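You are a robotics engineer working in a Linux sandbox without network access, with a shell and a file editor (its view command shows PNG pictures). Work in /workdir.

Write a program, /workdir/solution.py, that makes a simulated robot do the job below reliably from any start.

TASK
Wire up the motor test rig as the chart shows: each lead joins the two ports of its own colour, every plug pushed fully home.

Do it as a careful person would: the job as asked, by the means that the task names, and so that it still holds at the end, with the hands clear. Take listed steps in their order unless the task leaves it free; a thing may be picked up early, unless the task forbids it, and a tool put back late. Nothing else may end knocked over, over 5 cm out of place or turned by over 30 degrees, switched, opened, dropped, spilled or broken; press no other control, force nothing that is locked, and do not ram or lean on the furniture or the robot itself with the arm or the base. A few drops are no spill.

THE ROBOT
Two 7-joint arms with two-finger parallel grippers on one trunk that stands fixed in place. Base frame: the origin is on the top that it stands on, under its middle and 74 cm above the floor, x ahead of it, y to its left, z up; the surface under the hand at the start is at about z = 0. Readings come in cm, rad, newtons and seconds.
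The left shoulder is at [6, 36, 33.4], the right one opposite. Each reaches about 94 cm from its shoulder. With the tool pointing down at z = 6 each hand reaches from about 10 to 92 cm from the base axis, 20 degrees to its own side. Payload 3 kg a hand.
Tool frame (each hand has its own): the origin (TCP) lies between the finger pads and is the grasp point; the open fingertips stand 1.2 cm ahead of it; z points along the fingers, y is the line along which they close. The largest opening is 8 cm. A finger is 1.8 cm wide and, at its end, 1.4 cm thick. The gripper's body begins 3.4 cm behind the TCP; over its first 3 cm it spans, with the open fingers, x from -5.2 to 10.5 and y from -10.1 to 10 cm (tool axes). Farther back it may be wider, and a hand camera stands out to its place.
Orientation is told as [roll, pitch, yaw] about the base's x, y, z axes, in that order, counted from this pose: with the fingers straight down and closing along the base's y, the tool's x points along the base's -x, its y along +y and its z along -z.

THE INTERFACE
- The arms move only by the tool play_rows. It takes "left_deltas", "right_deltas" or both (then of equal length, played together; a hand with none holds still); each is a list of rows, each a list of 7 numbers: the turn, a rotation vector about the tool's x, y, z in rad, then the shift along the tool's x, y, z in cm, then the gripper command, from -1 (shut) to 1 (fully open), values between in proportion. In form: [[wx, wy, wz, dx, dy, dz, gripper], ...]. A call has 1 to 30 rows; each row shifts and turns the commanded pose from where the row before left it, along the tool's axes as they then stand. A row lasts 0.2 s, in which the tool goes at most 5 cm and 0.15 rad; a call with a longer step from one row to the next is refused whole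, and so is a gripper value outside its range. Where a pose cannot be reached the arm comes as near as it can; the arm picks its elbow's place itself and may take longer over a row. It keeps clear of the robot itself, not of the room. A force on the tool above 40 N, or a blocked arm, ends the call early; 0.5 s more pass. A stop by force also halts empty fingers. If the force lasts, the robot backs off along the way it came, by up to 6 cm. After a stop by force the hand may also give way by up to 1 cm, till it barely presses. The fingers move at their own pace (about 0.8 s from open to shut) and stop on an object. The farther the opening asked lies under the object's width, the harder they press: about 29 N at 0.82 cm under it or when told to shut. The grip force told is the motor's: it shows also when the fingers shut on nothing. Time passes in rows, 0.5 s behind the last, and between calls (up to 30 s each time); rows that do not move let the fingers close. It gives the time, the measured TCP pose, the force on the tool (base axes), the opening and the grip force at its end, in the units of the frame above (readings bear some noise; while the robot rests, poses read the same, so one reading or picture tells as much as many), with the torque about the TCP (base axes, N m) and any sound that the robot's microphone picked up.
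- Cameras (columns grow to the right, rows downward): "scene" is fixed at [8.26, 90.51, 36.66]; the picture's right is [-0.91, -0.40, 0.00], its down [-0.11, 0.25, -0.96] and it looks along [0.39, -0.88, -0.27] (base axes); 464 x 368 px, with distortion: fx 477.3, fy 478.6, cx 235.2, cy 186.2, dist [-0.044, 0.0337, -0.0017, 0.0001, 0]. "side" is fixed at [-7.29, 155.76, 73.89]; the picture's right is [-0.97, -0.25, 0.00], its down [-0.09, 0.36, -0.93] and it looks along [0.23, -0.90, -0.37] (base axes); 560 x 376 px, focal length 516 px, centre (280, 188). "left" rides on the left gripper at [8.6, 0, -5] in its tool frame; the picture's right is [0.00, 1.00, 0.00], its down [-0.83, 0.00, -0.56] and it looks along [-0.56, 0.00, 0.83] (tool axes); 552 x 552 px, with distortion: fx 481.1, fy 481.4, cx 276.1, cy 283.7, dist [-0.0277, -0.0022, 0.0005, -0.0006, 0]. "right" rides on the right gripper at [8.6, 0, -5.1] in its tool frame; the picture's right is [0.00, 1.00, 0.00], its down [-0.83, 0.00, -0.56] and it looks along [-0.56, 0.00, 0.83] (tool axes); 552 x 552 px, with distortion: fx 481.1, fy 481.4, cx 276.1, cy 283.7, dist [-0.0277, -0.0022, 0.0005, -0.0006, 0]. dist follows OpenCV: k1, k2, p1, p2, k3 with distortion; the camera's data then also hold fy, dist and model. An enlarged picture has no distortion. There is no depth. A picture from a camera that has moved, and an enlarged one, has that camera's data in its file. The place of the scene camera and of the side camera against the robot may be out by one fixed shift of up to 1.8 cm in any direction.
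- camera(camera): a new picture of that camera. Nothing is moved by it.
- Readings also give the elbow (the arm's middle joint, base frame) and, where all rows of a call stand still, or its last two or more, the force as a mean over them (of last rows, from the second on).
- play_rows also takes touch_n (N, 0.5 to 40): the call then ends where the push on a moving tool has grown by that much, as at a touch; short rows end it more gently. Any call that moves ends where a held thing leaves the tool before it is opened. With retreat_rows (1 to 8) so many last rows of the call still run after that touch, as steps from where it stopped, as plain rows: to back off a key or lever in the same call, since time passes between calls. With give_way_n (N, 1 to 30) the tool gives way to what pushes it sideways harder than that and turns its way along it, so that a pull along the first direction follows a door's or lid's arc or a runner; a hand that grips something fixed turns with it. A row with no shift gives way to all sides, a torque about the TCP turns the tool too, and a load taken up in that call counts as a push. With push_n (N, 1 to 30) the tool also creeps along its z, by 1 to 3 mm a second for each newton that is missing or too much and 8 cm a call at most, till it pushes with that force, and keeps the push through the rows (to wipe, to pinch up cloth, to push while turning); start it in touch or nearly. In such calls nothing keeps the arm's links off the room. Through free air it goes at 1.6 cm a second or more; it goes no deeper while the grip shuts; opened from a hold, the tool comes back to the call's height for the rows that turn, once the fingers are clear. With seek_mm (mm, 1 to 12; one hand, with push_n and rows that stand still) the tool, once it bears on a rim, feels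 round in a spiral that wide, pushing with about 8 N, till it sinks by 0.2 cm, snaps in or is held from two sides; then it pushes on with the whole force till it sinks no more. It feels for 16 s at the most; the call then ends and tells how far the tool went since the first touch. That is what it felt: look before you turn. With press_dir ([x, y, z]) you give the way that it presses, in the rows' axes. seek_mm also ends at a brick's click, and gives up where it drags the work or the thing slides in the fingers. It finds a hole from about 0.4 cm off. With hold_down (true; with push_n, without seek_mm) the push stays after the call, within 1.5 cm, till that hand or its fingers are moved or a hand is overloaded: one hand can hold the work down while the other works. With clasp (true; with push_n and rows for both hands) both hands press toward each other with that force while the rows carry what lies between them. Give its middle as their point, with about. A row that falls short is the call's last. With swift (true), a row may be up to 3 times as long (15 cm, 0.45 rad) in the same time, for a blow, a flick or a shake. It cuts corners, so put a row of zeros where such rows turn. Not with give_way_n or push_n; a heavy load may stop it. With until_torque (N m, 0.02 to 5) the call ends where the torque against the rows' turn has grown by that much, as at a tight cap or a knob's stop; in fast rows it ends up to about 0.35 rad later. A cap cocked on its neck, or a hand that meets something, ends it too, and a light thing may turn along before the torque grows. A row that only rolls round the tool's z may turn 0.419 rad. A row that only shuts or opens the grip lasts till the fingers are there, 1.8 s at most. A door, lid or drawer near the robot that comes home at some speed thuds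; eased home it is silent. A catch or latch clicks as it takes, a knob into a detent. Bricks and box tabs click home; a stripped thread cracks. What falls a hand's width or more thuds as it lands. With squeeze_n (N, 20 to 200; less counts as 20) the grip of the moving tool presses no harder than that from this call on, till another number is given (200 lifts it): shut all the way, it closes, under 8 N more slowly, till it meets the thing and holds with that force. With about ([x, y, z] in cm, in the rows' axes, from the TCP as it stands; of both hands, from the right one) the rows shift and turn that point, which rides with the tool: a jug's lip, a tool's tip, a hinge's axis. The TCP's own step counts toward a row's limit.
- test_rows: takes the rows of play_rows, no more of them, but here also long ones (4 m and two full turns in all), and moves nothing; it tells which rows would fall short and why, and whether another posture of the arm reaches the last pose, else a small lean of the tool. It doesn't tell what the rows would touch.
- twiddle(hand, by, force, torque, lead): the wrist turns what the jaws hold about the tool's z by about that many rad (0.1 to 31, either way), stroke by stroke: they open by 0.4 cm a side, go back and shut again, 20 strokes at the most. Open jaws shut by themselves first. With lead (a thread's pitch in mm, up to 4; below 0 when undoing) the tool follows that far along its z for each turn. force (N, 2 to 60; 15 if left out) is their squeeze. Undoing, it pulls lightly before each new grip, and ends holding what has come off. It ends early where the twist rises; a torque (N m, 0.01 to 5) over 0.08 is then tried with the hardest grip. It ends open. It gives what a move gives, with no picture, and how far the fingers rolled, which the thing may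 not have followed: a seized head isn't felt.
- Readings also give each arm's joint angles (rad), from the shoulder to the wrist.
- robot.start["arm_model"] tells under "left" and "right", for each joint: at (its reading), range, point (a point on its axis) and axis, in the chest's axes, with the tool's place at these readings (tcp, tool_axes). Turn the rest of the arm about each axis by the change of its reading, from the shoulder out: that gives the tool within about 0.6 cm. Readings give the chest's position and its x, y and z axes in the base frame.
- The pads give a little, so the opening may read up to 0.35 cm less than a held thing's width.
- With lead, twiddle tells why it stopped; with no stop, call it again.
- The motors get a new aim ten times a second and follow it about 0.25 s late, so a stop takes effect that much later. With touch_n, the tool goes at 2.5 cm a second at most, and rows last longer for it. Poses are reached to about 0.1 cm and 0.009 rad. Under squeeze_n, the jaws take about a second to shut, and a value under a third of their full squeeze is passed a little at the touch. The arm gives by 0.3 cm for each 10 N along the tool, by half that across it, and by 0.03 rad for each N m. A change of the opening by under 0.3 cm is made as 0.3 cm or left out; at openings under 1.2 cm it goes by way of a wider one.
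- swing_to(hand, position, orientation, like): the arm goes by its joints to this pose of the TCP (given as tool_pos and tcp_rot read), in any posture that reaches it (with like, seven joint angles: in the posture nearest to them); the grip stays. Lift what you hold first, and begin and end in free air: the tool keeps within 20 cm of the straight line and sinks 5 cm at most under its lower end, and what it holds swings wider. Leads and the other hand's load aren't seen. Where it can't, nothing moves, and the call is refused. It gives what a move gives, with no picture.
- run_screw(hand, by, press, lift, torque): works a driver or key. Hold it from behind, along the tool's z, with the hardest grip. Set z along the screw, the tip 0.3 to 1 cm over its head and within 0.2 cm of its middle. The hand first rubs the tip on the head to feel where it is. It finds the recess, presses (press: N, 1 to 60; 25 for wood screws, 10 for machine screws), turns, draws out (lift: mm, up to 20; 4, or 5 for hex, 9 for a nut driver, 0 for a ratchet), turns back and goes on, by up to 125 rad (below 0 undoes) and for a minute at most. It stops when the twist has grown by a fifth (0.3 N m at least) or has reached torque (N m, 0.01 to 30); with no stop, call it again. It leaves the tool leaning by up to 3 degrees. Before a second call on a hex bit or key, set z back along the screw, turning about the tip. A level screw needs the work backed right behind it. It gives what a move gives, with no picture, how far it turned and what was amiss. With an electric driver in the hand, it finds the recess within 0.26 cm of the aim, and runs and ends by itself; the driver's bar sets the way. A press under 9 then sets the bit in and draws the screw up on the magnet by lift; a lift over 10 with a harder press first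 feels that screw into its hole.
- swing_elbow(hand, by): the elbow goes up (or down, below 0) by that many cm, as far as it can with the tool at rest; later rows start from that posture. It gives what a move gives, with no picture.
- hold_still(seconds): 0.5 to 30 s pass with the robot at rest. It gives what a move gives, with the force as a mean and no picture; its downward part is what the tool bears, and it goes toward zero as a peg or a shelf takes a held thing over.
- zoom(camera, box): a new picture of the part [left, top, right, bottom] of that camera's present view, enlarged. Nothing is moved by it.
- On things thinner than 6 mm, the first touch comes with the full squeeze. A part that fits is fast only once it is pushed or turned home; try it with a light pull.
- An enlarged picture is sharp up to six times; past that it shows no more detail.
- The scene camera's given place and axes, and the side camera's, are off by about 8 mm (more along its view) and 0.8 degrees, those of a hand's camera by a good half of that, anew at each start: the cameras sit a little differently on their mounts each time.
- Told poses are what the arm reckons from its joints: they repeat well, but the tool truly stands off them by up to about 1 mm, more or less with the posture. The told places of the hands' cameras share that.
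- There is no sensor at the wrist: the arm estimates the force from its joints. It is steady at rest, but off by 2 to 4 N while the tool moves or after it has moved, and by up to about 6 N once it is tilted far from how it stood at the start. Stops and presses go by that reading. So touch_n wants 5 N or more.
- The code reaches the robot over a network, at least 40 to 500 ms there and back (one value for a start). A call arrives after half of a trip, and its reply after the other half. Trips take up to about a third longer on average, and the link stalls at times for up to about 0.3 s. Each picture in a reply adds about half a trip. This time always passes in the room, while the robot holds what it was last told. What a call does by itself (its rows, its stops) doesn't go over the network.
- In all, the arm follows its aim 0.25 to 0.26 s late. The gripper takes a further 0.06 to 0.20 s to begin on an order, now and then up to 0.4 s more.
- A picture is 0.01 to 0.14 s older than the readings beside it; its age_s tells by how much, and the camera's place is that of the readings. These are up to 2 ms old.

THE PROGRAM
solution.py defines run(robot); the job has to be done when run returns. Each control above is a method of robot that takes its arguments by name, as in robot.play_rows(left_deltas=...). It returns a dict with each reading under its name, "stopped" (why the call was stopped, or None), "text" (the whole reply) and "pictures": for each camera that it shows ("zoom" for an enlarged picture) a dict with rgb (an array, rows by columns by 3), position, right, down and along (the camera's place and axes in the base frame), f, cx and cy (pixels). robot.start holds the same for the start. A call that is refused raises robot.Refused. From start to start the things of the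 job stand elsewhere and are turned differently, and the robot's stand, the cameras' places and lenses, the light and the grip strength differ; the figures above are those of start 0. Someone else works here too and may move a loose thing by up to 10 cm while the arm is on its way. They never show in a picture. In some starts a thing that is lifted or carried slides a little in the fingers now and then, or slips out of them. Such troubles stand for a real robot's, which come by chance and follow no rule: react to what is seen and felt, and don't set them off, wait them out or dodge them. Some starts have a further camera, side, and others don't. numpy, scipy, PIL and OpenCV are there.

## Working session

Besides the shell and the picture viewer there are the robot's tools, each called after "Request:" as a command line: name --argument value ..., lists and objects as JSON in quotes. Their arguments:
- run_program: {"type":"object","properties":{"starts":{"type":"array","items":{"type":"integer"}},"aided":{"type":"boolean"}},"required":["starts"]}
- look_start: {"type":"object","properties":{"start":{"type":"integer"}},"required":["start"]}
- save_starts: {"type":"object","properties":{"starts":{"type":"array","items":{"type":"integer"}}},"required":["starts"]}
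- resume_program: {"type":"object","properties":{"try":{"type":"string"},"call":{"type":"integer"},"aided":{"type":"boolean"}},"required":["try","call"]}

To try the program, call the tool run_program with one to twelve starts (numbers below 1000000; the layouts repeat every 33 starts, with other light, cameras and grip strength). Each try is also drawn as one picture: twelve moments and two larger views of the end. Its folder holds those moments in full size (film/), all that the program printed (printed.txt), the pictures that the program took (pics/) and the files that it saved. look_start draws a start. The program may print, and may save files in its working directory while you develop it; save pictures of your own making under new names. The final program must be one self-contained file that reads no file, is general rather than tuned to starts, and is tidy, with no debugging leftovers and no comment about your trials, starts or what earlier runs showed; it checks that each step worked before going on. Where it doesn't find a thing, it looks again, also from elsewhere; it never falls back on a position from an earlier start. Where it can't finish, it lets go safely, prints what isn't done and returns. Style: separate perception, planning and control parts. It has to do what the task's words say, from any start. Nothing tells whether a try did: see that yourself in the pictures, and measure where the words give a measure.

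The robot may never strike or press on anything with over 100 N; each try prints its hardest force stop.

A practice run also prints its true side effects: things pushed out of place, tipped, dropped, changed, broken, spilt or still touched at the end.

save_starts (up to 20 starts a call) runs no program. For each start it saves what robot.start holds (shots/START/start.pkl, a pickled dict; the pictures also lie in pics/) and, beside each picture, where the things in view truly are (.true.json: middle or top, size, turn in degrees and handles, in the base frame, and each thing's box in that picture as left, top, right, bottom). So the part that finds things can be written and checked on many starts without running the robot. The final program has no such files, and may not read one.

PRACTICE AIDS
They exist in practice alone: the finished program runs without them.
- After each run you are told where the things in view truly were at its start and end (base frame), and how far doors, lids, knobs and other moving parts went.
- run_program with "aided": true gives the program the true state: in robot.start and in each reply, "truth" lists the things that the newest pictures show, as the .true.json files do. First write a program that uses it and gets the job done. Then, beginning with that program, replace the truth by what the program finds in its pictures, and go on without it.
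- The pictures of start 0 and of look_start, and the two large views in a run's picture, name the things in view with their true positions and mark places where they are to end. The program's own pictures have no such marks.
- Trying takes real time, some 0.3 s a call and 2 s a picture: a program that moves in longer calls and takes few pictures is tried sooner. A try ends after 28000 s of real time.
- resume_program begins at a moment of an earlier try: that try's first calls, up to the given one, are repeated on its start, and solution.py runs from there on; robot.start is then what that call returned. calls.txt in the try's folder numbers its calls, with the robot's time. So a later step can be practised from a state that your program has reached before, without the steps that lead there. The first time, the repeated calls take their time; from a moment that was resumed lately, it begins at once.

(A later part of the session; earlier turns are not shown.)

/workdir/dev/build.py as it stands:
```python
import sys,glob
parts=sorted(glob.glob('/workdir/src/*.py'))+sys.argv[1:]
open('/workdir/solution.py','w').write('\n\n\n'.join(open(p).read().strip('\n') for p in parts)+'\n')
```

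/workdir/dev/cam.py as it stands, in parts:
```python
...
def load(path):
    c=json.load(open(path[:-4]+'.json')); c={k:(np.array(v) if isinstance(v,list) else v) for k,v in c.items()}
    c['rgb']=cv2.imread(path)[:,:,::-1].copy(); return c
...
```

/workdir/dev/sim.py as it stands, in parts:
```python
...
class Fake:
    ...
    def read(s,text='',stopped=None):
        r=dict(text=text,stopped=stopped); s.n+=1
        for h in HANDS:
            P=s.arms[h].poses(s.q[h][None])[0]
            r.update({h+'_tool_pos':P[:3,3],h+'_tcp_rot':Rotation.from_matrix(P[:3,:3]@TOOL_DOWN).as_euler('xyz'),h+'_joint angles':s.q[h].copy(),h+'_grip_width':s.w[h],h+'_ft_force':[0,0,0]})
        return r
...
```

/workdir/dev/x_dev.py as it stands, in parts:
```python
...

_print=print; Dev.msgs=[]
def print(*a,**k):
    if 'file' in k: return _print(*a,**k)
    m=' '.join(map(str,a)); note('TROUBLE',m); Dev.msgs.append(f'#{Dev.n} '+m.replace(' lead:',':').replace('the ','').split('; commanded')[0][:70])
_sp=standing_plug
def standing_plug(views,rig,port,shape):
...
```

Request:
run_program --starts '[1,3,4,6,7,12,14,15]' --aided true

```text
start 1: the program crashed; ended at 0 s after 0 calls; force stops 0; side effects: none; picture: runs/060_start1/film.png
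truly, at the start (base frame, cm): red lead middle [42.9, 31.4, 0.3]; red plug middle [40.0, 24.0, 0.6], turned 177.0 degrees; red plug middle [44.4, 23.6, 0.6], turned 177.0 degrees; black lead middle [33.9, 35.1, 0.3]; black plug middle [31.3, 27.6, 0.6], turned 178.0 degrees; black plug middle [35.7, 27.4, 0.6], turned 179.0 degrees; blue lead middle [46.0, -26.4, 0.3]; blue plug middle [40.6, -20.5, 0.6], turned -151.0 degrees; blue plug middle [44.6, -18.6, 0.6], turned -152.0 degrees; yellow lead middle [34.2, -24.7, 0.3]; yellow plug middle [31.9, -17.0, 0.6], turned -178.0 degrees; yellow plug middle [36.3, -17.0, 0.6], turned -178.0 degrees; orange lead middle [13.0, -16.0, 0.3]; orange plug middle [14.7, -8.3, 0.6], turned 153.0 degrees; orange plug middle [18.6, -10.4, 0.6], turned 153.0 degrees; white lead middle [10.3, 18.0, 0.3]
truly, at the end (base frame, cm): red lead middle [42.9, 31.4, 0.3]; red plug middle [40.0, 24.0, 0.6], turned 177.0 degrees; red plug middle [44.4, 23.6, 0.6], turned 177.0 degrees; black lead middle [33.9, 35.1, 0.3]; black plug middle [31.3, 27.6, 0.6], turned 178.0 degrees; black plug middle [35.7, 27.4, 0.6], turned 179.0 degrees; blue lead middle [46.0, -26.4, 0.3]; blue plug middle [40.6, -20.5, 0.6], turned -151.0 degrees; blue plug middle [44.6, -18.6, 0.6], turned -152.0 degrees; yellow lead middle [34.2, -24.7, 0.3]; yellow plug middle [31.9, -17.0, 0.6], turned -178.0 degrees; yellow plug middle [36.3, -17.0, 0.6], turned -178.0 degrees; orange lead middle [13.0, -16.0, 0.3]; orange plug middle [14.7, -8.3, 0.6], turned 153.0 degrees; orange plug middle [18.6, -10.4, 0.6], turned 153.0 degrees; white lead middle [10.3, 18.0, 0.3]
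File "solution.py", line 2350, in g
    note(f'> {name}',*map(brief,a),'cpu',round(time.process_time()))
    ~~~~^^^^^^^^^^^^^^^^^^^^^^^^^^^^^^^^^^^^^^^^^^^^^^^^^^^^^^^^^^^^
  File "solution.py", line 2323, in note
    def note(*a): print(*a,file=Dev.F); Dev.F.flush()
                  ~~~~~^^^^^^^^^^^^^^^
  File "solution.py", line 2449, in print
    if 'file' in k: return _print(*a,**k)
                           ~~~~~~^^^^^^^^
  File "solution.py", line 2434, in print
    if 'file' in k: return _print(*a,**k)
                           ~~~~~~^^^^^^^^
  File "solution.py", line 2434, in print
    if 'file' in k: return _print(*a,**k)
                           ~~~~~~^^^^^^^^
  File "solution.py", line 2434, in print
    if 'file' in k: return _print(*a,**k)
                           ~~~~~~^^^^^^^^
  [Previous line repeated 988 more times]
RecursionError: maximum recursion depth exceeded

During handling of the above exception, another exception occurred:

Traceback (most recent call last):
  File "solution.py", line 2454, in run
    dev_run(robot,body)
    ~~~~~~~^^^^^^^^^^^^
  File "solution.py", line 2427, in dev_run
    traceback.print_exc(file=Dev.F); print('EXC',str(e)[:100])
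                                     ~~~~~^^^^^^^^^^^^^^^^^^^^
  File "solution.py", line 2450, in print
    m=' '.join(map(str,a)); note('TROUBLE',m); Dev.msgs.append(f'#{Dev.n} '+m.replace(' lead:',':').replace('the ','').replace('no plug can be taken where it lies','NG').split('; commanded')[0][:60])
                            ~~~~^^^^^^^^^^^^^
  File "solution.py", line 2323, in note
    def note(*a): print(*a,file=Dev.F); Dev.F.flush()
                  ~~~~~^^^^^^^^^^^^^^^
  File "solution.py", line 2449, in print
    if 'file' in k: return _print(*a,**k)
                           ~~~~~~^^^^^^^^
  File "solution.py", line 2434, in print
    if 'file' in k: return _print(*a,**k)
                           ~~~~~~^^^^^^^^
  File "solution.py", line 2434, in print
    if 'file' in k: return _print(*a,**k)
                           ~~~~~~^^^^^^^^
  File "solution.py", line 2434, in print
    if 'file' in k: return _print(*a,**k)
                           ~~~~~~^^^^^^^^
RecursionError: maximum recursion depth exceeded

start 3: the program crashed; ended at 0 s after 0 calls; force stops 0; side effects: none; picture: runs/060_start3/film.png
truly, at the start (base frame, cm): red lead middle [41.1, 31.3, 0.3]; red plug middle [39.1, 23.6, 0.6], turned -176.0 degrees; red plug middle [43.5, 23.8, 0.6], turned -176.0 degrees; black lead middle [33.2, 30.3, 0.3]; black plug middle [31.4, 22.5, 0.6], turned -175.0 degrees; black plug middle [35.8, 22.8, 0.6], turned -174.0 degrees; blue lead middle [41.5, -28.4, 0.3]; blue plug middle [39.9, -20.6, 0.6], turned 178.0 degrees; blue plug middle [44.3, -20.9, 0.6], turned 177.0 degrees; yellow lead middle [33.5, -26.2, 0.3]; yellow plug middle [31.2, -18.6, 0.6], turned -177.0 degrees; yellow plug middle [35.6, -18.5,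 0.6], turned -177.0 degrees; orange lead middle [20.8, -21.4, 0.3]; orange plug middle [21.1, -13.4, 0.6], turned 163.0 degrees; orange plug middle [25.3, -14.8, 0.6], turned 163.0 degrees; white lead middle [25.7, 34.6, 0.3]
truly, at the end (base frame, cm): red lead middle [41.1, 31.3, 0.3]; red plug middle [39.1, 23.6, 0.6], turned -176.0 degrees; red plug middle [43.5, 23.8, 0.6], turned -176.0 degrees; black lead middle [33.2, 30.3, 0.3]; black plug middle [31.4, 22.5, 0.6], turned -175.0 degrees; black plug middle [35.8, 22.8, 0.6], turned -174.0 degrees; blue lead middle [41.5, -28.4, 0.3]; blue plug middle [39.9, -20.6, 0.6], turned 178.0 degrees; blue plug middle [44.3, -20.9, 0.6], turned 177.0 degrees; yellow lead middle [33.5, -26.2, 0.3]; yellow plug middle [31.2, -18.6, 0.6], turned -177.0 degrees; yellow plug middle [35.6, -18.5, 0.6], turned -177.0 degrees; orange lead middle [20.8, -21.4, 0.3]; orange plug middle [21.1, -13.4, 0.6], turned 163.0 degrees; orange plug middle [25.3, -14.8, 0.6], turned 163.0 degrees; white lead middle [25.7, 34.6, 0.3]
File "solution.py", line 2350, in g
    note(f'> {name}',*map(brief,a),'cpu',round(time.process_time()))
    ~~~~^^^^^^^^^^^^^^^^^^^^^^^^^^^^^^^^^^^^^^^^^^^^^^^^^^^^^^^^^^^^
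  File "solution.py", line 2323, in note
    def note(*a): print(*a,file=Dev.F); Dev.F.flush()
                  ~~~~~^^^^^^^^^^^^^^^
  File "solution.py", line 2449, in print
    if 'file' in k: return _print(*a,**k)
                           ~~~~~~^^^^^^^^
  File "solution.py", line 2434, in print
    if 'file' in k: return _print(*a,**k)
                           ~~~~~~^^^^^^^^
  File "solution.py", line 2434, in print
    if 'file' in k: return _print(*a,**k)
                           ~~~~~~^^^^^^^^
  File "solution.py", line 2434, in print
    if 'file' in k: return _print(*a,**k)
                           ~~~~~~^^^^^^^^
  [Previous line repeated 988 more times]
RecursionError: maximum recursion depth exceeded

During handling of the above exception, another exception occurred:

Traceback (most recent call last):
  File "solution.py", line 2454, in run
    dev_run(robot,body)
    ~~~~~~~^^^^^^^^^^^^
  File "solution.py", line 2427, in dev_run
    traceback.print_exc(file=Dev.F); print('EXC',str(e)[:100])
                                     ~~~~~^^^^^^^^^^^^^^^^^^^^
  File "solution.py", line 2450, in print
    m=' '.join(map(str,a)); note('TROUBLE',m); Dev.msgs.append(f'#{Dev.n} '+m.replace(' lead:',':').replace('the ','').replace('no plug can be taken where it lies','NG').split('; commanded')[0][:60])
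                            ~~~~^^^^^^^^^^^^^
  File "solution.py", line 2323, in note
    def note(*a): print(*a,file=Dev.F); Dev.F.flush()
                  ~~~~~^^^^^^^^^^^^^^^
  File "solution.py", line 2449, in print
    if 'file' in k: return _print(*a,**k)
                           ~~~~~~^^^^^^^^
  File "solution.py", line 2434, in print
    if 'file' in k: return _print(*a,**k)
                           ~~~~~~^^^^^^^^
  File "solution.py", line 2434, in print
    if 'file' in k: return _print(*a,**k)
                           ~~~~~~^^^^^^^^
  File "solution.py", line 2434, in print
    if 'file' in k: return _print(*a,**k)
                           ~~~~~~^^^^^^^^
RecursionError: maximum recursion depth exceeded

start 4: the program crashed; ended at 0 s after 0 calls; force stops 0; side effects: none; picture: runs/060_start4/film.png
truly, at the start (base frame, cm): red lead middle [39.4, 29.4, 0.3]; red plug middle [40.5, 21.6, 0.6], turned -153.0 degrees; red plug middle [44.6, 23.4, 0.6], turned -153.0 degrees; black lead middle [31.4, 32.9, 0.3]; black plug middle [29.5, 25.1, 0.6], turned -176.0 degrees; black plug middle [33.9, 25.3, 0.6], turned -175.0 degrees; blue lead middle [55.3, -20.6, 0.3]; blue plug middle [50.1, -14.4, 0.6], turned -154.0 degrees; blue plug middle [54.1, -12.6, 0.6], turned -154.0 degrees; yellow lead middle [39.1, -27.3, 0.3]; yellow plug middle [33.7, -21.5, 0.6], turned -152.0 degrees; yellow plug middle [37.6, -19.5, 0.6], turned -152.0 degrees; orange lead middle [22.4, -19.0, 0.3]; orange plug middle [18.3, -12.2, 0.6], turned -163.0 degrees; orange plug middle [22.6, -11.1, 0.6], turned -163.0 degrees; white lead middle [18.7, 20.8, 0.3]
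truly, at the end (base frame, cm): red lead middle [39.4, 29.4, 0.3]; red plug middle [40.5, 21.6, 0.6], turned -153.0 degrees; red plug middle [44.6, 23.4, 0.6], turned -153.0 degrees; black lead middle [31.4, 32.9, 0.3]; black plug middle [29.5, 25.1, 0.6], turned -176.0 degrees; black plug middle [33.9, 25.3, 0.6], turned -175.0 degrees; blue lead middle [55.3, -20.6, 0.3]; blue plug middle [50.1, -14.4, 0.6], turned -154.0 degrees; blue plug middle [54.1, -12.6, 0.6], turned -154.0 degrees; yellow lead middle [39.1, -27.3, 0.3]; yellow plug middle [33.7, -21.5, 0.6], turned -152.0 degrees; yellow plug middle [37.6, -19.5, 0.6], turned -152.0 degrees; orange lead middle [22.4, -19.0, 0.3]; orange plug middle [18.3, -12.2, 0.6], turned -163.0 degrees; orange plug middle [22.6, -11.1, 0.6], turned -163.0 degrees; white lead middle [18.7, 20.8, 0.3]
File "solution.py", line 2350, in g
    note(f'> {name}',*map(brief,a),'cpu',round(time.process_time()))
    ~~~~^^^^^^^^^^^^^^^^^^^^^^^^^^^^^^^^^^^^^^^^^^^^^^^^^^^^^^^^^^^^
  File "solution.py", line 2323, in note
    def note(*a): print(*a,file=Dev.F); Dev.F.flush()
                  ~~~~~^^^^^^^^^^^^^^^
  File "solution.py", line 2449, in print
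    if 'file' in k: return _print(*a,**k)
                           ~~~~~~^^^^^^^^
  File "solution.py", line 2434, in print
    if 'file' in k: return _print(*a,**k)
                           ~~~~~~^^^^^^^^
  File "solution.py", line 2434, in print
    if 'file' in k: return _print(*a,**k)
                           ~~~~~~^^^^^^^^
  File "solution.py", line 2434, in print
    if 'file' in k: return _print(*a,**k)
                           ~~~~~~^^^^^^^^
  [Previous line repeated 988 more times]
RecursionError: maximum recursion depth exceeded

During handling of the above exception, another exception occurred:

Traceback (most recent call last):
  File "solution.py", line 2454, in run
    dev_run(robot,body)
    ~~~~~~~^^^^^^^^^^^^
  File "solution.py", line 2427, in dev_run
    traceback.print_exc(file=Dev.F); print('EXC',str(e)[:100])
                                     ~~~~~^^^^^^^^^^^^^^^^^^^^
  File "solution.py", line 2450, in print
    m=' '.join(map(str,a)); note('TROUBLE',m); Dev.msgs.append(f'#{Dev.n} '+m.replace(' lead:',':').replace('the ','').replace('no plug can be taken where it lies','NG').split('; commanded')[0][:60])
                            ~~~~^^^^^^^^^^^^^
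  File "solution.py", line 2323, in note
    def note(*a): print(*a,file=Dev.F); Dev.F.flush()
                  ~~~~~^^^^^^^^^^^^^^^
  File "solution.py", line 2449, in print
    if 'file' in k: return _print(*a,**k)
                           ~~~~~~^^^^^^^^
  File "solution.py", line 2434, in print
    if 'file' in k: return _print(*a,**k)
                           ~~~~~~^^^^^^^^
  File "solution.py", line 2434, in print
    if 'file' in k: return _print(*a,**k)
                           ~~~~~~^^^^^^^^
  File "solution.py", line 2434, in print
    if 'file' in k: return _print(*a,**k)
                           ~~~~~~^^^^^^^^
RecursionError: maximum recursion depth exceeded

start 6: the program crashed; ended at 0 s after 0 calls; force stops 0; side effects: none; picture: runs/060_start6/film.png
truly, at the start (base frame, cm): red lead middle [39.9, 30.4, 0.3]; red plug middle [34.0, 25.1, 0.6], turned 150.0 degrees; red plug middle [37.8, 22.8, 0.6], turned 150.0 degrees; black lead middle [21.2, 28.3, 0.3]; black plug middle [21.3, 20.3, 0.6], turned -162.0 degrees; black plug middle [25.5, 21.5, 0.6], turned -161.0 degrees; blue lead middle [31.5, -24.9, 0.3]; blue plug middle [28.8, -17.3, 0.6], turned -174.0 degrees; blue plug middle [33.2, -17.1, 0.6], turned -175.0 degrees; yellow lead middle [23.3, -22.3, 0.3]; yellow plug middle [19.9, -15.1, 0.6], turned -169.0 degrees; yellow plug middle [24.3, -14.4, 0.6], turned -169.0 degrees; orange lead middle [6.9, -20.8, 0.3]; orange plug middle [2.9, -13.9, 0.6], turned -164.0 degrees; orange plug middle [7.2, -12.8, 0.6], turned -164.0 degrees; white lead middle [4.4, 17.3, 0.3]
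truly, at the end (base frame, cm): red lead middle [39.9, 30.4, 0.3]; red plug middle [34.0, 25.1, 0.6], turned 150.0 degrees; red plug middle [37.8, 22.8, 0.6], turned 150.0 degrees; black lead middle [21.2, 28.3, 0.3]; black plug middle [21.3, 20.3, 0.6], turned -162.0 degrees; black plug middle [25.5, 21.5, 0.6], turned -161.0 degrees; blue lead middle [31.5, -24.9, 0.3]; blue plug middle [28.8, -17.3, 0.6], turned -174.0 degrees; blue plug middle [33.2, -17.1, 0.6], turned -175.0 degrees; yellow lead middle [23.3, -22.3, 0.3]; yellow plug middle [19.9, -15.1, 0.6], turned -169.0 degrees; yellow plug middle [24.3, -14.4, 0.6], turned -169.0 degrees; orange lead middle [6.9, -20.8, 0.3]; orange plug middle [2.9, -13.9, 0.6], turned -164.0 degrees; orange plug middle [7.2, -12.8, 0.6], turned -164.0 degrees; white lead middle [4.4, 17.3, 0.3]
File "solution.py", line 2350, in g
    note(f'> {name}',*map(brief,a),'cpu',round(time.process_time()))
    ~~~~^^^^^^^^^^^^^^^^^^^^^^^^^^^^^^^^^^^^^^^^^^^^^^^^^^^^^^^^^^^^
  File "solution.py", line 2323, in note
    def note(*a): print(*a,file=Dev.F); Dev.F.flush()
                  ~~~~~^^^^^^^^^^^^^^^
  File "solution.py", line 2449, in print
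    if 'file' in k: return _print(*a,**k)
                           ~~~~~~^^^^^^^^
  File "solution.py", line 2434, in print
    if 'file' in k: return _print(*a,**k)
                           ~~~~~~^^^^^^^^
  File "solution.py", line 2434, in print
    if 'file' in k: return _print(*a,**k)
                           ~~~~~~^^^^^^^^
  File "solution.py", line 2434, in print
    if 'file' in k: return _print(*a,**k)
                           ~~~~~~^^^^^^^^
  [Previous line repeated 988 more times]
RecursionError: maximum recursion depth exceeded

During handling of the above exception, another exception occurred:

Traceback (most recent call last):
  File "solution.py", line 2454, in run
    dev_run(robot,body)
    ~~~~~~~^^^^^^^^^^^^
  File "solution.py", line 2427, in dev_run
    traceback.print_exc(file=Dev.F); print('EXC',str(e)[:100])
                                     ~~~~~^^^^^^^^^^^^^^^^^^^^
  File "solution.py", line 2450, in print
    m=' '.join(map(str,a)); note('TROUBLE',m); Dev.msgs.append(f'#{Dev.n} '+m.replace(' lead:',':').replace('the ','').replace('no plug can be taken where it lies','NG').split('; commanded')[0][:60])
                            ~~~~^^^^^^^^^^^^^
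  File "solution.py", line 2323, in note
    def note(*a): print(*a,file=Dev.F); Dev.F.flush()
                  ~~~~~^^^^^^^^^^^^^^^
  File "solution.py", line 2449, in print
    if 'file' in k: return _print(*a,**k)
                           ~~~~~~^^^^^^^^
  File "solution.py", line 2434, in print
    if 'file' in k: return _print(*a,**k)
                           ~~~~~~^^^^^^^^
  File "solution.py", line 2434, in print
    if 'file' in k: return _print(*a,**k)
                           ~~~~~~^^^^^^^^
  File "solution.py", line 2434, in print
    if 'file' in k: return _print(*a,**k)
                           ~~~~~~^^^^^^^^
RecursionError: maximum recursion depth exceeded

start 7: the program crashed; ended at 0 s after 0 calls; force stops 0; side effects: none; picture: runs/060_start7/film.png
truly, at the start (base frame, cm): red lead middle [50.6, 29.6, 0.3]; red plug middle [47.3, 22.4, 0.6], turned 174.0 degrees; red plug middle [51.7, 21.8, 0.6], turned 174.0 degrees; black lead middle [37.5, 31.8, 0.3]; black plug middle [34.3, 24.5, 0.6], turned 173.0 degrees; black plug middle [38.6, 23.9, 0.6], turned 174.0 degrees; blue lead middle [45.0, -23.1, 0.3]; blue plug middle [40.0, -16.8, 0.6], turned -155.0 degrees; blue plug middle [44.1, -15.1, 0.6], turned -156.0 degrees; yellow lead middle [33.3, -23.1, 0.3]; yellow plug middle [30.1, -15.8, 0.6], turned -170.0 degrees; yellow plug middle [34.4, -15.2, 0.6], turned -170.0 degrees; orange lead middle [18.4, -15.7, 0.3]; orange plug middle [19.2, -7.8, 0.6], turned 160.0 degrees; orange plug middle [23.3, -9.4, 0.6], turned 160.0 degrees; white lead middle [19.6, 20.2, 0.3]
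truly, at the end (base frame, cm): red lead middle [50.6, 29.6, 0.3]; red plug middle [47.3, 22.4, 0.6], turned 174.0 degrees; red plug middle [51.7, 21.8, 0.6], turned 174.0 degrees; black lead middle [37.5, 31.8, 0.3]; black plug middle [34.3, 24.5, 0.6], turned 173.0 degrees; black plug middle [38.6, 23.9, 0.6], turned 174.0 degrees; blue lead middle [45.0, -23.1, 0.3]; blue plug middle [40.0, -16.8, 0.6], turned -155.0 degrees; blue plug middle [44.1, -15.1, 0.6], turned -156.0 degrees; yellow lead middle [33.3, -23.1, 0.3]; yellow plug middle [30.1, -15.8, 0.6], turned -170.0 degrees; yellow plug middle [34.4, -15.2, 0.6], turned -170.0 degrees; orange lead middle [18.4, -15.7, 0.3]; orange plug middle [19.2, -7.8, 0.6], turned 160.0 degrees; orange plug middle [23.3, -9.4, 0.6], turned 160.0 degrees; white lead middle [19.6, 20.2, 0.3]
File "solution.py", line 2350, in g
    note(f'> {name}',*map(brief,a),'cpu',round(time.process_time()))
    ~~~~^^^^^^^^^^^^^^^^^^^^^^^^^^^^^^^^^^^^^^^^^^^^^^^^^^^^^^^^^^^^
  File "solution.py", line 2323, in note
    def note(*a): print(*a,file=Dev.F); Dev.F.flush()
                  ~~~~~^^^^^^^^^^^^^^^
  File "solution.py", line 2449, in print
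    if 'file' in k: return _print(*a,**k)
                           ~~~~~~^^^^^^^^
  File "solution.py", line 2434, in print
    if 'file' in k: return _print(*a,**k)
                           ~~~~~~^^^^^^^^
  File "solution.py", line 2434, in print
    if 'file' in k: return _print(*a,**k)
                           ~~~~~~^^^^^^^^
  File "solution.py", line 2434, in print
    if 'file' in k: return _print(*a,**k)
                           ~~~~~~^^^^^^^^
  [Previous line repeated 988 more times]
RecursionError: maximum recursion depth exceeded

During handling of the above exception, another exception occurred:

Traceback (most recent call last):
  File "solution.py", line 2454, in run
    dev_run(robot,body)
    ~~~~~~~^^^^^^^^^^^^
  File "solution.py", line 2427, in dev_run
    traceback.print_exc(file=Dev.F); print('EXC',str(e)[:100])
                                     ~~~~~^^^^^^^^^^^^^^^^^^^^
  File "solution.py", line 2450, in print
    m=' '.join(map(str,a)); note('TROUBLE',m); Dev.msgs.append(f'#{Dev.n} '+m.replace(' lead:',':').replace('the ','').replace('no plug can be taken where it lies','NG').split('; commanded')[0][:60])
                            ~~~~^^^^^^^^^^^^^
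  File "solution.py", line 2323, in note
    def note(*a): print(*a,file=Dev.F); Dev.F.flush()
                  ~~~~~^^^^^^^^^^^^^^^
  File "solution.py", line 2449, in print
    if 'file' in k: return _print(*a,**k)
                           ~~~~~~^^^^^^^^
  File "solution.py", line 2434, in print
    if 'file' in k: return _print(*a,**k)
                           ~~~~~~^^^^^^^^
  File "solution.py", line 2434, in print
    if 'file' in k: return _print(*a,**k)
                           ~~~~~~^^^^^^^^
  File "solution.py", line 2434, in print
    if 'file' in k: return _print(*a,**k)
                           ~~~~~~^^^^^^^^
RecursionError: maximum recursion depth exceeded

start 12: the program crashed; ended at 0 s after 0 calls; force stops 0; side effects: none; picture: runs/060_start12/film.png
truly, at the start (base frame, cm): red lead middle [41.2, 33.6, 0.3]; red plug middle [40.0, 25.7, 0.6], turned -171.0 degrees; red plug middle [44.3, 26.3, 0.6], turned -171.0 degrees; black lead middle [35.8, 28.8, 0.3]; black plug middle [31.4, 22.1, 0.6], turned 165.0 degrees; black plug middle [35.6, 20.8, 0.6], turned 165.0 degrees; blue lead middle [40.9, -24.8, 0.3]; yellow lead middle [32.5, -26.0, 0.3]; yellow plug middle [31.3, -18.1, 0.6], turned 175.0 degrees; yellow plug middle [35.6, -18.6, 0.6], turned 175.0 degrees; orange lead middle [19.7, -16.9, 0.3]; orange plug middle [19.5, -9.0, 0.6], turned 167.0 degrees; orange plug middle [23.7, -10.1, 0.6], turned 167.0 degrees; white lead middle [14.8, 18.1, 0.3]; white plug middle [15.3, 10.4, 0.6], turned -176.0 degrees; wiring chart middle [58.5, 2.8, 13.3], turned -94.0 degrees
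truly, at the end (base frame, cm): red lead middle [41.2, 33.6, 0.3]; red plug middle [40.0, 25.7, 0.6], turned -171.0 degrees; red plug middle [44.3, 26.3, 0.6], turned -171.0 degrees; black lead middle [35.8, 28.8, 0.3]; black plug middle [31.4, 22.1, 0.6], turned 165.0 degrees; black plug middle [35.6, 20.8, 0.6], turned 165.0 degrees; blue lead middle [40.9, -24.8, 0.3]; yellow lead middle [32.5, -26.0, 0.3]; yellow plug middle [31.3, -18.1, 0.6], turned 175.0 degrees; yellow plug middle [35.6, -18.6, 0.6], turned 175.0 degrees; orange lead middle [19.7, -16.9, 0.3]; orange plug middle [19.5, -9.0, 0.6], turned 167.0 degrees; orange plug middle [23.7, -10.1, 0.6], turned 167.0 degrees; white lead middle [14.8, 18.1, 0.3]; white plug middle [15.3, 10.4, 0.6], turned -176.0 degrees; wiring chart middle [58.5, 2.8, 13.3], turned -94.0 degrees
File "solution.py", line 2350, in g
    note(f'> {name}',*map(brief,a),'cpu',round(time.process_time()))
    ~~~~^^^^^^^^^^^^^^^^^^^^^^^^^^^^^^^^^^^^^^^^^^^^^^^^^^^^^^^^^^^^
  File "solution.py", line 2323, in note
    def note(*a): print(*a,file=Dev.F); Dev.F.flush()
                  ~~~~~^^^^^^^^^^^^^^^
  File "solution.py", line 2449, in print
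    if 'file' in k: return _print(*a,**k)
                           ~~~~~~^^^^^^^^
  File "solution.py", line 2434, in print
    if 'file' in k: return _print(*a,**k)
                           ~~~~~~^^^^^^^^
  File "solution.py", line 2434, in print
    if 'file' in k: return _print(*a,**k)
                           ~~~~~~^^^^^^^^
  File "solution.py", line 2434, in print
    if 'file' in k: return _print(*a,**k)
                           ~~~~~~^^^^^^^^
  [Previous line repeated 988 more times]
RecursionError: maximum recursion depth exceeded

During handling of the above exception, another exception occurred:

Traceback (most recent call last):
  File "solution.py", line 2454, in run
    dev_run(robot,body)
    ~~~~~~~^^^^^^^^^^^^
  File "solution.py", line 2427, in dev_run
    traceback.print_exc(file=Dev.F); print('EXC',str(e)[:100])
                                     ~~~~~^^^^^^^^^^^^^^^^^^^^
  File "solution.py", line 2450, in print
    m=' '.join(map(str,a)); note('TROUBLE',m); Dev.msgs.append(f'#{Dev.n} '+m.replace(' lead:',':').replace('the ','').replace('no plug can be taken where it lies','NG').split('; commanded')[0][:60])
                            ~~~~^^^^^^^^^^^^^
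  File "solution.py", line 2323, in note
    def note(*a): print(*a,file=Dev.F); Dev.F.flush()
                  ~~~~~^^^^^^^^^^^^^^^
  File "solution.py", line 2449, in print
    if 'file' in k: return _print(*a,**k)
                           ~~~~~~^^^^^^^^
  File "solution.py", line 2434, in print
    if 'file' in k: return _print(*a,**k)
                           ~~~~~~^^^^^^^^
  File "solution.py", line 2434, in print
    if 'file' in k: return _print(*a,**k)
                           ~~~~~~^^^^^^^^
  File "solution.py", line 2434, in print
    if 'file' in k: return _print(*a,**k)
                           ~~~~~~^^^^^^^^
RecursionError: maximum recursion depth exceeded

start 14: the program crashed; ended at 0 s after 0 calls; force stops 0; side effects: none; picture: runs/060_start14/film.png
truly, at the start (base frame, cm): red lead middle [38.4, 34.8, 0.4]; red plug middle [40.5, 27.0, 0.6], turned -47.0 degrees; red plug middle [44.5, 29.8, 0.6], turned 45.0 degrees; black lead middle [36.9, 35.4, 0.5]; black plug middle [32.2, 28.8, 0.6], turned 153.0 degrees; black plug middle [36.1, 27.5, 0.6], turned 137.0 degrees; blue lead middle [41.6, -24.0, 0.3]; blue plug middle [38.9, -16.5, 0.6], turned -174.0 degrees; blue plug middle [43.3, -16.2, 0.6], turned -175.0 degrees; yellow lead middle [33.5, -27.0, 0.3]; yellow plug middle [30.0, -19.8, 0.6], turned -168.0 degrees; yellow plug middle [34.4, -19.0, 0.6], turned -168.0 degrees; orange lead middle [15.7, -18.0, 0.3]; orange plug middle [17.3, -10.2, 0.6], turned 154.0 degrees; orange plug middle [21.3, -12.3, 0.6], turned 154.0 degrees; white lead middle [15.2, 21.6, 0.3]
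truly, at the end (base frame, cm): red lead middle [38.4, 34.8, 0.4]; red plug middle [40.5, 27.0, 0.6], turned -47.0 degrees; red plug middle [44.5, 29.8, 0.6], turned 45.0 degrees; black lead middle [36.9, 35.4, 0.5]; black plug middle [32.2, 28.8, 0.6], turned 153.0 degrees; black plug middle [36.1, 27.5, 0.6], turned 137.0 degrees; blue lead middle [41.6, -24.0, 0.3]; blue plug middle [38.9, -16.5, 0.6], turned -174.0 degrees; blue plug middle [43.3, -16.2, 0.6], turned -175.0 degrees; yellow lead middle [33.5, -27.0, 0.3]; yellow plug middle [30.0, -19.8, 0.6], turned -168.0 degrees; yellow plug middle [34.4, -19.0, 0.6], turned -168.0 degrees; orange lead middle [15.7, -18.0, 0.3]; orange plug middle [17.3, -10.2, 0.6], turned 154.0 degrees; orange plug middle [21.3, -12.3, 0.6], turned 154.0 degrees; white lead middle [15.2, 21.6, 0.3]
File "solution.py", line 2350, in g
    note(f'> {name}',*map(brief,a),'cpu',round(time.process_time()))
    ~~~~^^^^^^^^^^^^^^^^^^^^^^^^^^^^^^^^^^^^^^^^^^^^^^^^^^^^^^^^^^^^
  File "solution.py", line 2323, in note
    def note(*a): print(*a,file=Dev.F); Dev.F.flush()
                  ~~~~~^^^^^^^^^^^^^^^
  File "solution.py", line 2449, in print
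    if 'file' in k: return _print(*a,**k)
                           ~~~~~~^^^^^^^^
  File "solution.py", line 2434, in print
    if 'file' in k: return _print(*a,**k)
                           ~~~~~~^^^^^^^^
  File "solution.py", line 2434, in print
    if 'file' in k: return _print(*a,**k)
                           ~~~~~~^^^^^^^^
  File "solution.py", line 2434, in print
    if 'file' in k: return _print(*a,**k)
                           ~~~~~~^^^^^^^^
  [Previous line repeated 988 more times]
RecursionError: maximum recursion depth exceeded

During handling of the above exception, another exception occurred:

Traceback (most recent call last):
  File "solution.py", line 2454, in run
    dev_run(robot,body)
    ~~~~~~~^^^^^^^^^^^^
  File "solution.py", line 2427, in dev_run
    traceback.print_exc(file=Dev.F); print('EXC',str(e)[:100])
                                     ~~~~~^^^^^^^^^^^^^^^^^^^^
  File "solution.py", line 2450, in print
    m=' '.join(map(str,a)); note('TROUBLE',m); Dev.msgs.append(f'#{Dev.n} '+m.replace(' lead:',':').replace('the ','').replace('no plug can be taken where it lies','NG').split('; commanded')[0][:60])
                            ~~~~^^^^^^^^^^^^^
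  File "solution.py", line 2323, in note
    def note(*a): print(*a,file=Dev.F); Dev.F.flush()
                  ~~~~~^^^^^^^^^^^^^^^
  File "solution.py", line 2449, in print
    if 'file' in k: return _print(*a,**k)
                           ~~~~~~^^^^^^^^
  File "solution.py", line 2434, in print
    if 'file' in k: return _print(*a,**k)
                           ~~~~~~^^^^^^^^
  File "solution.py", line 2434, in print
    if 'file' in k: return _print(*a,**k)
                           ~~~~~~^^^^^^^^
  File "solution.py", line 2434, in print
    if 'file' in k: return _print(*a,**k)
                           ~~~~~~^^^^^^^^
RecursionError: maximum recursion depth exceeded

start 15: the program crashed; ended at 0 s after 0 calls; force stops 0; side effects: none; picture: runs/060_start15/film.png
truly, at the start (base frame, cm): red lead middle [43.8, 28.8, 0.3]; red plug middle [41.6, 21.1, 0.6], turned -177.0 degrees; red plug middle [46.0, 21.1, 0.6], turned -177.0 degrees; black lead middle [20.4, 23.0, 0.3]; black plug middle [20.0, 15.1, 0.6], turned -165.0 degrees; black plug middle [24.2, 16.1, 0.6], turned -166.0 degrees; blue lead middle [45.7, -24.6, 0.3]; blue plug middle [42.5, -17.3, 0.6], turned -170.0 degrees; blue plug middle [46.9, -16.7, 0.6], turned -171.0 degrees; yellow lead middle [38.4, -26.4, 0.3]; yellow plug middle [32.9, -20.7, 0.6], turned -150.0 degrees; yellow plug middle [36.8, -18.6, 0.6], turned -150.0 degrees; orange lead middle [23.3, -23.7, 0.3]; orange plug middle [19.4, -16.8, 0.6], turned -165.0 degrees; orange plug middle [23.7, -15.7, 0.6], turned -165.0 degrees; white lead middle [20.1, 31.4, 0.3]
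truly, at the end (base frame, cm): red lead middle [43.8, 28.8, 0.3]; red plug middle [41.6, 21.1, 0.6], turned -177.0 degrees; red plug middle [46.0, 21.1, 0.6], turned -177.0 degrees; black lead middle [20.4, 23.0, 0.3]; black plug middle [20.0, 15.1, 0.6], turned -165.0 degrees; black plug middle [24.2, 16.1, 0.6], turned -166.0 degrees; blue lead middle [45.7, -24.6, 0.3]; blue plug middle [42.5, -17.3, 0.6], turned -170.0 degrees; blue plug middle [46.9, -16.7, 0.6], turned -171.0 degrees; yellow lead middle [38.4, -26.4, 0.3]; yellow plug middle [32.9, -20.7, 0.6], turned -150.0 degrees; yellow plug middle [36.8, -18.6, 0.6], turned -150.0 degrees; orange lead middle [23.3, -23.7, 0.3]; orange plug middle [19.4, -16.8, 0.6], turned -165.0 degrees; orange plug middle [23.7, -15.7, 0.6], turned -165.0 degrees; white lead middle [20.1, 31.4, 0.3]
File "solution.py", line 2350, in g
    note(f'> {name}',*map(brief,a),'cpu',round(time.process_time()))
    ~~~~^^^^^^^^^^^^^^^^^^^^^^^^^^^^^^^^^^^^^^^^^^^^^^^^^^^^^^^^^^^^
  File "solution.py", line 2323, in note
    def note(*a): print(*a,file=Dev.F); Dev.F.flush()
                  ~~~~~^^^^^^^^^^^^^^^
  File "solution.py", line 2449, in print
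    if 'file' in k: return _print(*a,**k)
                           ~~~~~~^^^^^^^^
  File "solution.py", line 2434, in print
    if 'file' in k: return _print(*a,**k)
                           ~~~~~~^^^^^^^^
  File "solution.py", line 2434, in print
    if 'file' in k: return _print(*a,**k)
                           ~~~~~~^^^^^^^^
  File "solution.py", line 2434, in print
    if 'file' in k: return _print(*a,**k)
                           ~~~~~~^^^^^^^^
  [Previous line repeated 988 more times]
RecursionError: maximum recursion depth exceeded

During handling of the above exception, another exception occurred:

Traceback (most recent call last):
  File "solution.py", line 2454, in run
    dev_run(robot,body)
    ~~~~~~~^^^^^^^^^^^^
  File "solution.py", line 2427, in dev_run
    traceback.print_exc(file=Dev.F); print('EXC',str(e)[:100])
                                     ~~~~~^^^^^^^^^^^^^^^^^^^^
  File "solution.py", line 2450, in print
    m=' '.join(map(str,a)); note('TROUBLE',m); Dev.msgs.append(f'#{Dev.n} '+m.replace(' lead:',':').replace('the ','').replace('no plug can be taken where it lies','NG').split('; commanded')[0][:60])
                            ~~~~^^^^^^^^^^^^^
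  File "solution.py", line 2323, in note
    def note(*a): print(*a,file=Dev.F); Dev.F.flush()
                  ~~~~~^^^^^^^^^^^^^^^
  File "solution.py", line 2449, in print
    if 'file' in k: return _print(*a,**k)
                           ~~~~~~^^^^^^^^
  File "solution.py", line 2434, in print
    if 'file' in k: return _print(*a,**k)
                           ~~~~~~^^^^^^^^
  File "solution.py", line 2434, in print
    if 'file' in k: return _print(*a,**k)
                           ~~~~~~^^^^^^^^
  File "solution.py", line 2434, in print
    if 'file' in k: return _print(*a,**k)
                           ~~~~~~^^^^^^^^
RecursionError: maximum recursion depth exceeded
```

```bash
cd /workdir && grep -n "_print" dev/x_dev.py | cut -c1-80; python3 - <<'E'
s=open('dev/x_dev.py').read()
a=s.index('_print=print'); b=s.index('_sp=standing_plug')
print(s[a:b][:100])
open('dev/x_dev.py','w').write(s[:a]+s[b:])
E
cat > dev/smoke.py <<'E'
import runpy,pickle,os,tempfile
os.chdir(tempfile.mkdtemp())
class R:
    class Refused(Exception): pass
    start=pickle.load(open('/workdir/shots/0/start.pkl','rb'))
    def __getattr__(s,n):
        def f(**k): raise SystemExit('smoke ok: first call '+n)
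        return f
runpy.run_path('/workdir/solution.py')['run'](R())
E
cat > dev/b.sh <<'E'
#!/bin/bash
cd /workdir; python3 dev/build.py dev/x_dev.py dev/${1:-x_t1}.py; python3 dev/smoke.py 2>&1 | tail -3; python3 -m pyflakes solution.py 2>/dev/null | grep undefined
E
dev/b.sh; grep -c "_print=print" solution.py
```

```text
2:np.set_printoptions(precision=2,suppress=True,linewidth=200)
114:_print=print; Dev.msgs=[]
116:    if 'file' in k: return _print(*a,**k)
_print=print; Dev.msgs=[]
def print(*a,**k):
    if 'file' in k: return _print(*a,**k)
    m=' '.joi
smoke ok: first call play_rows
1
```

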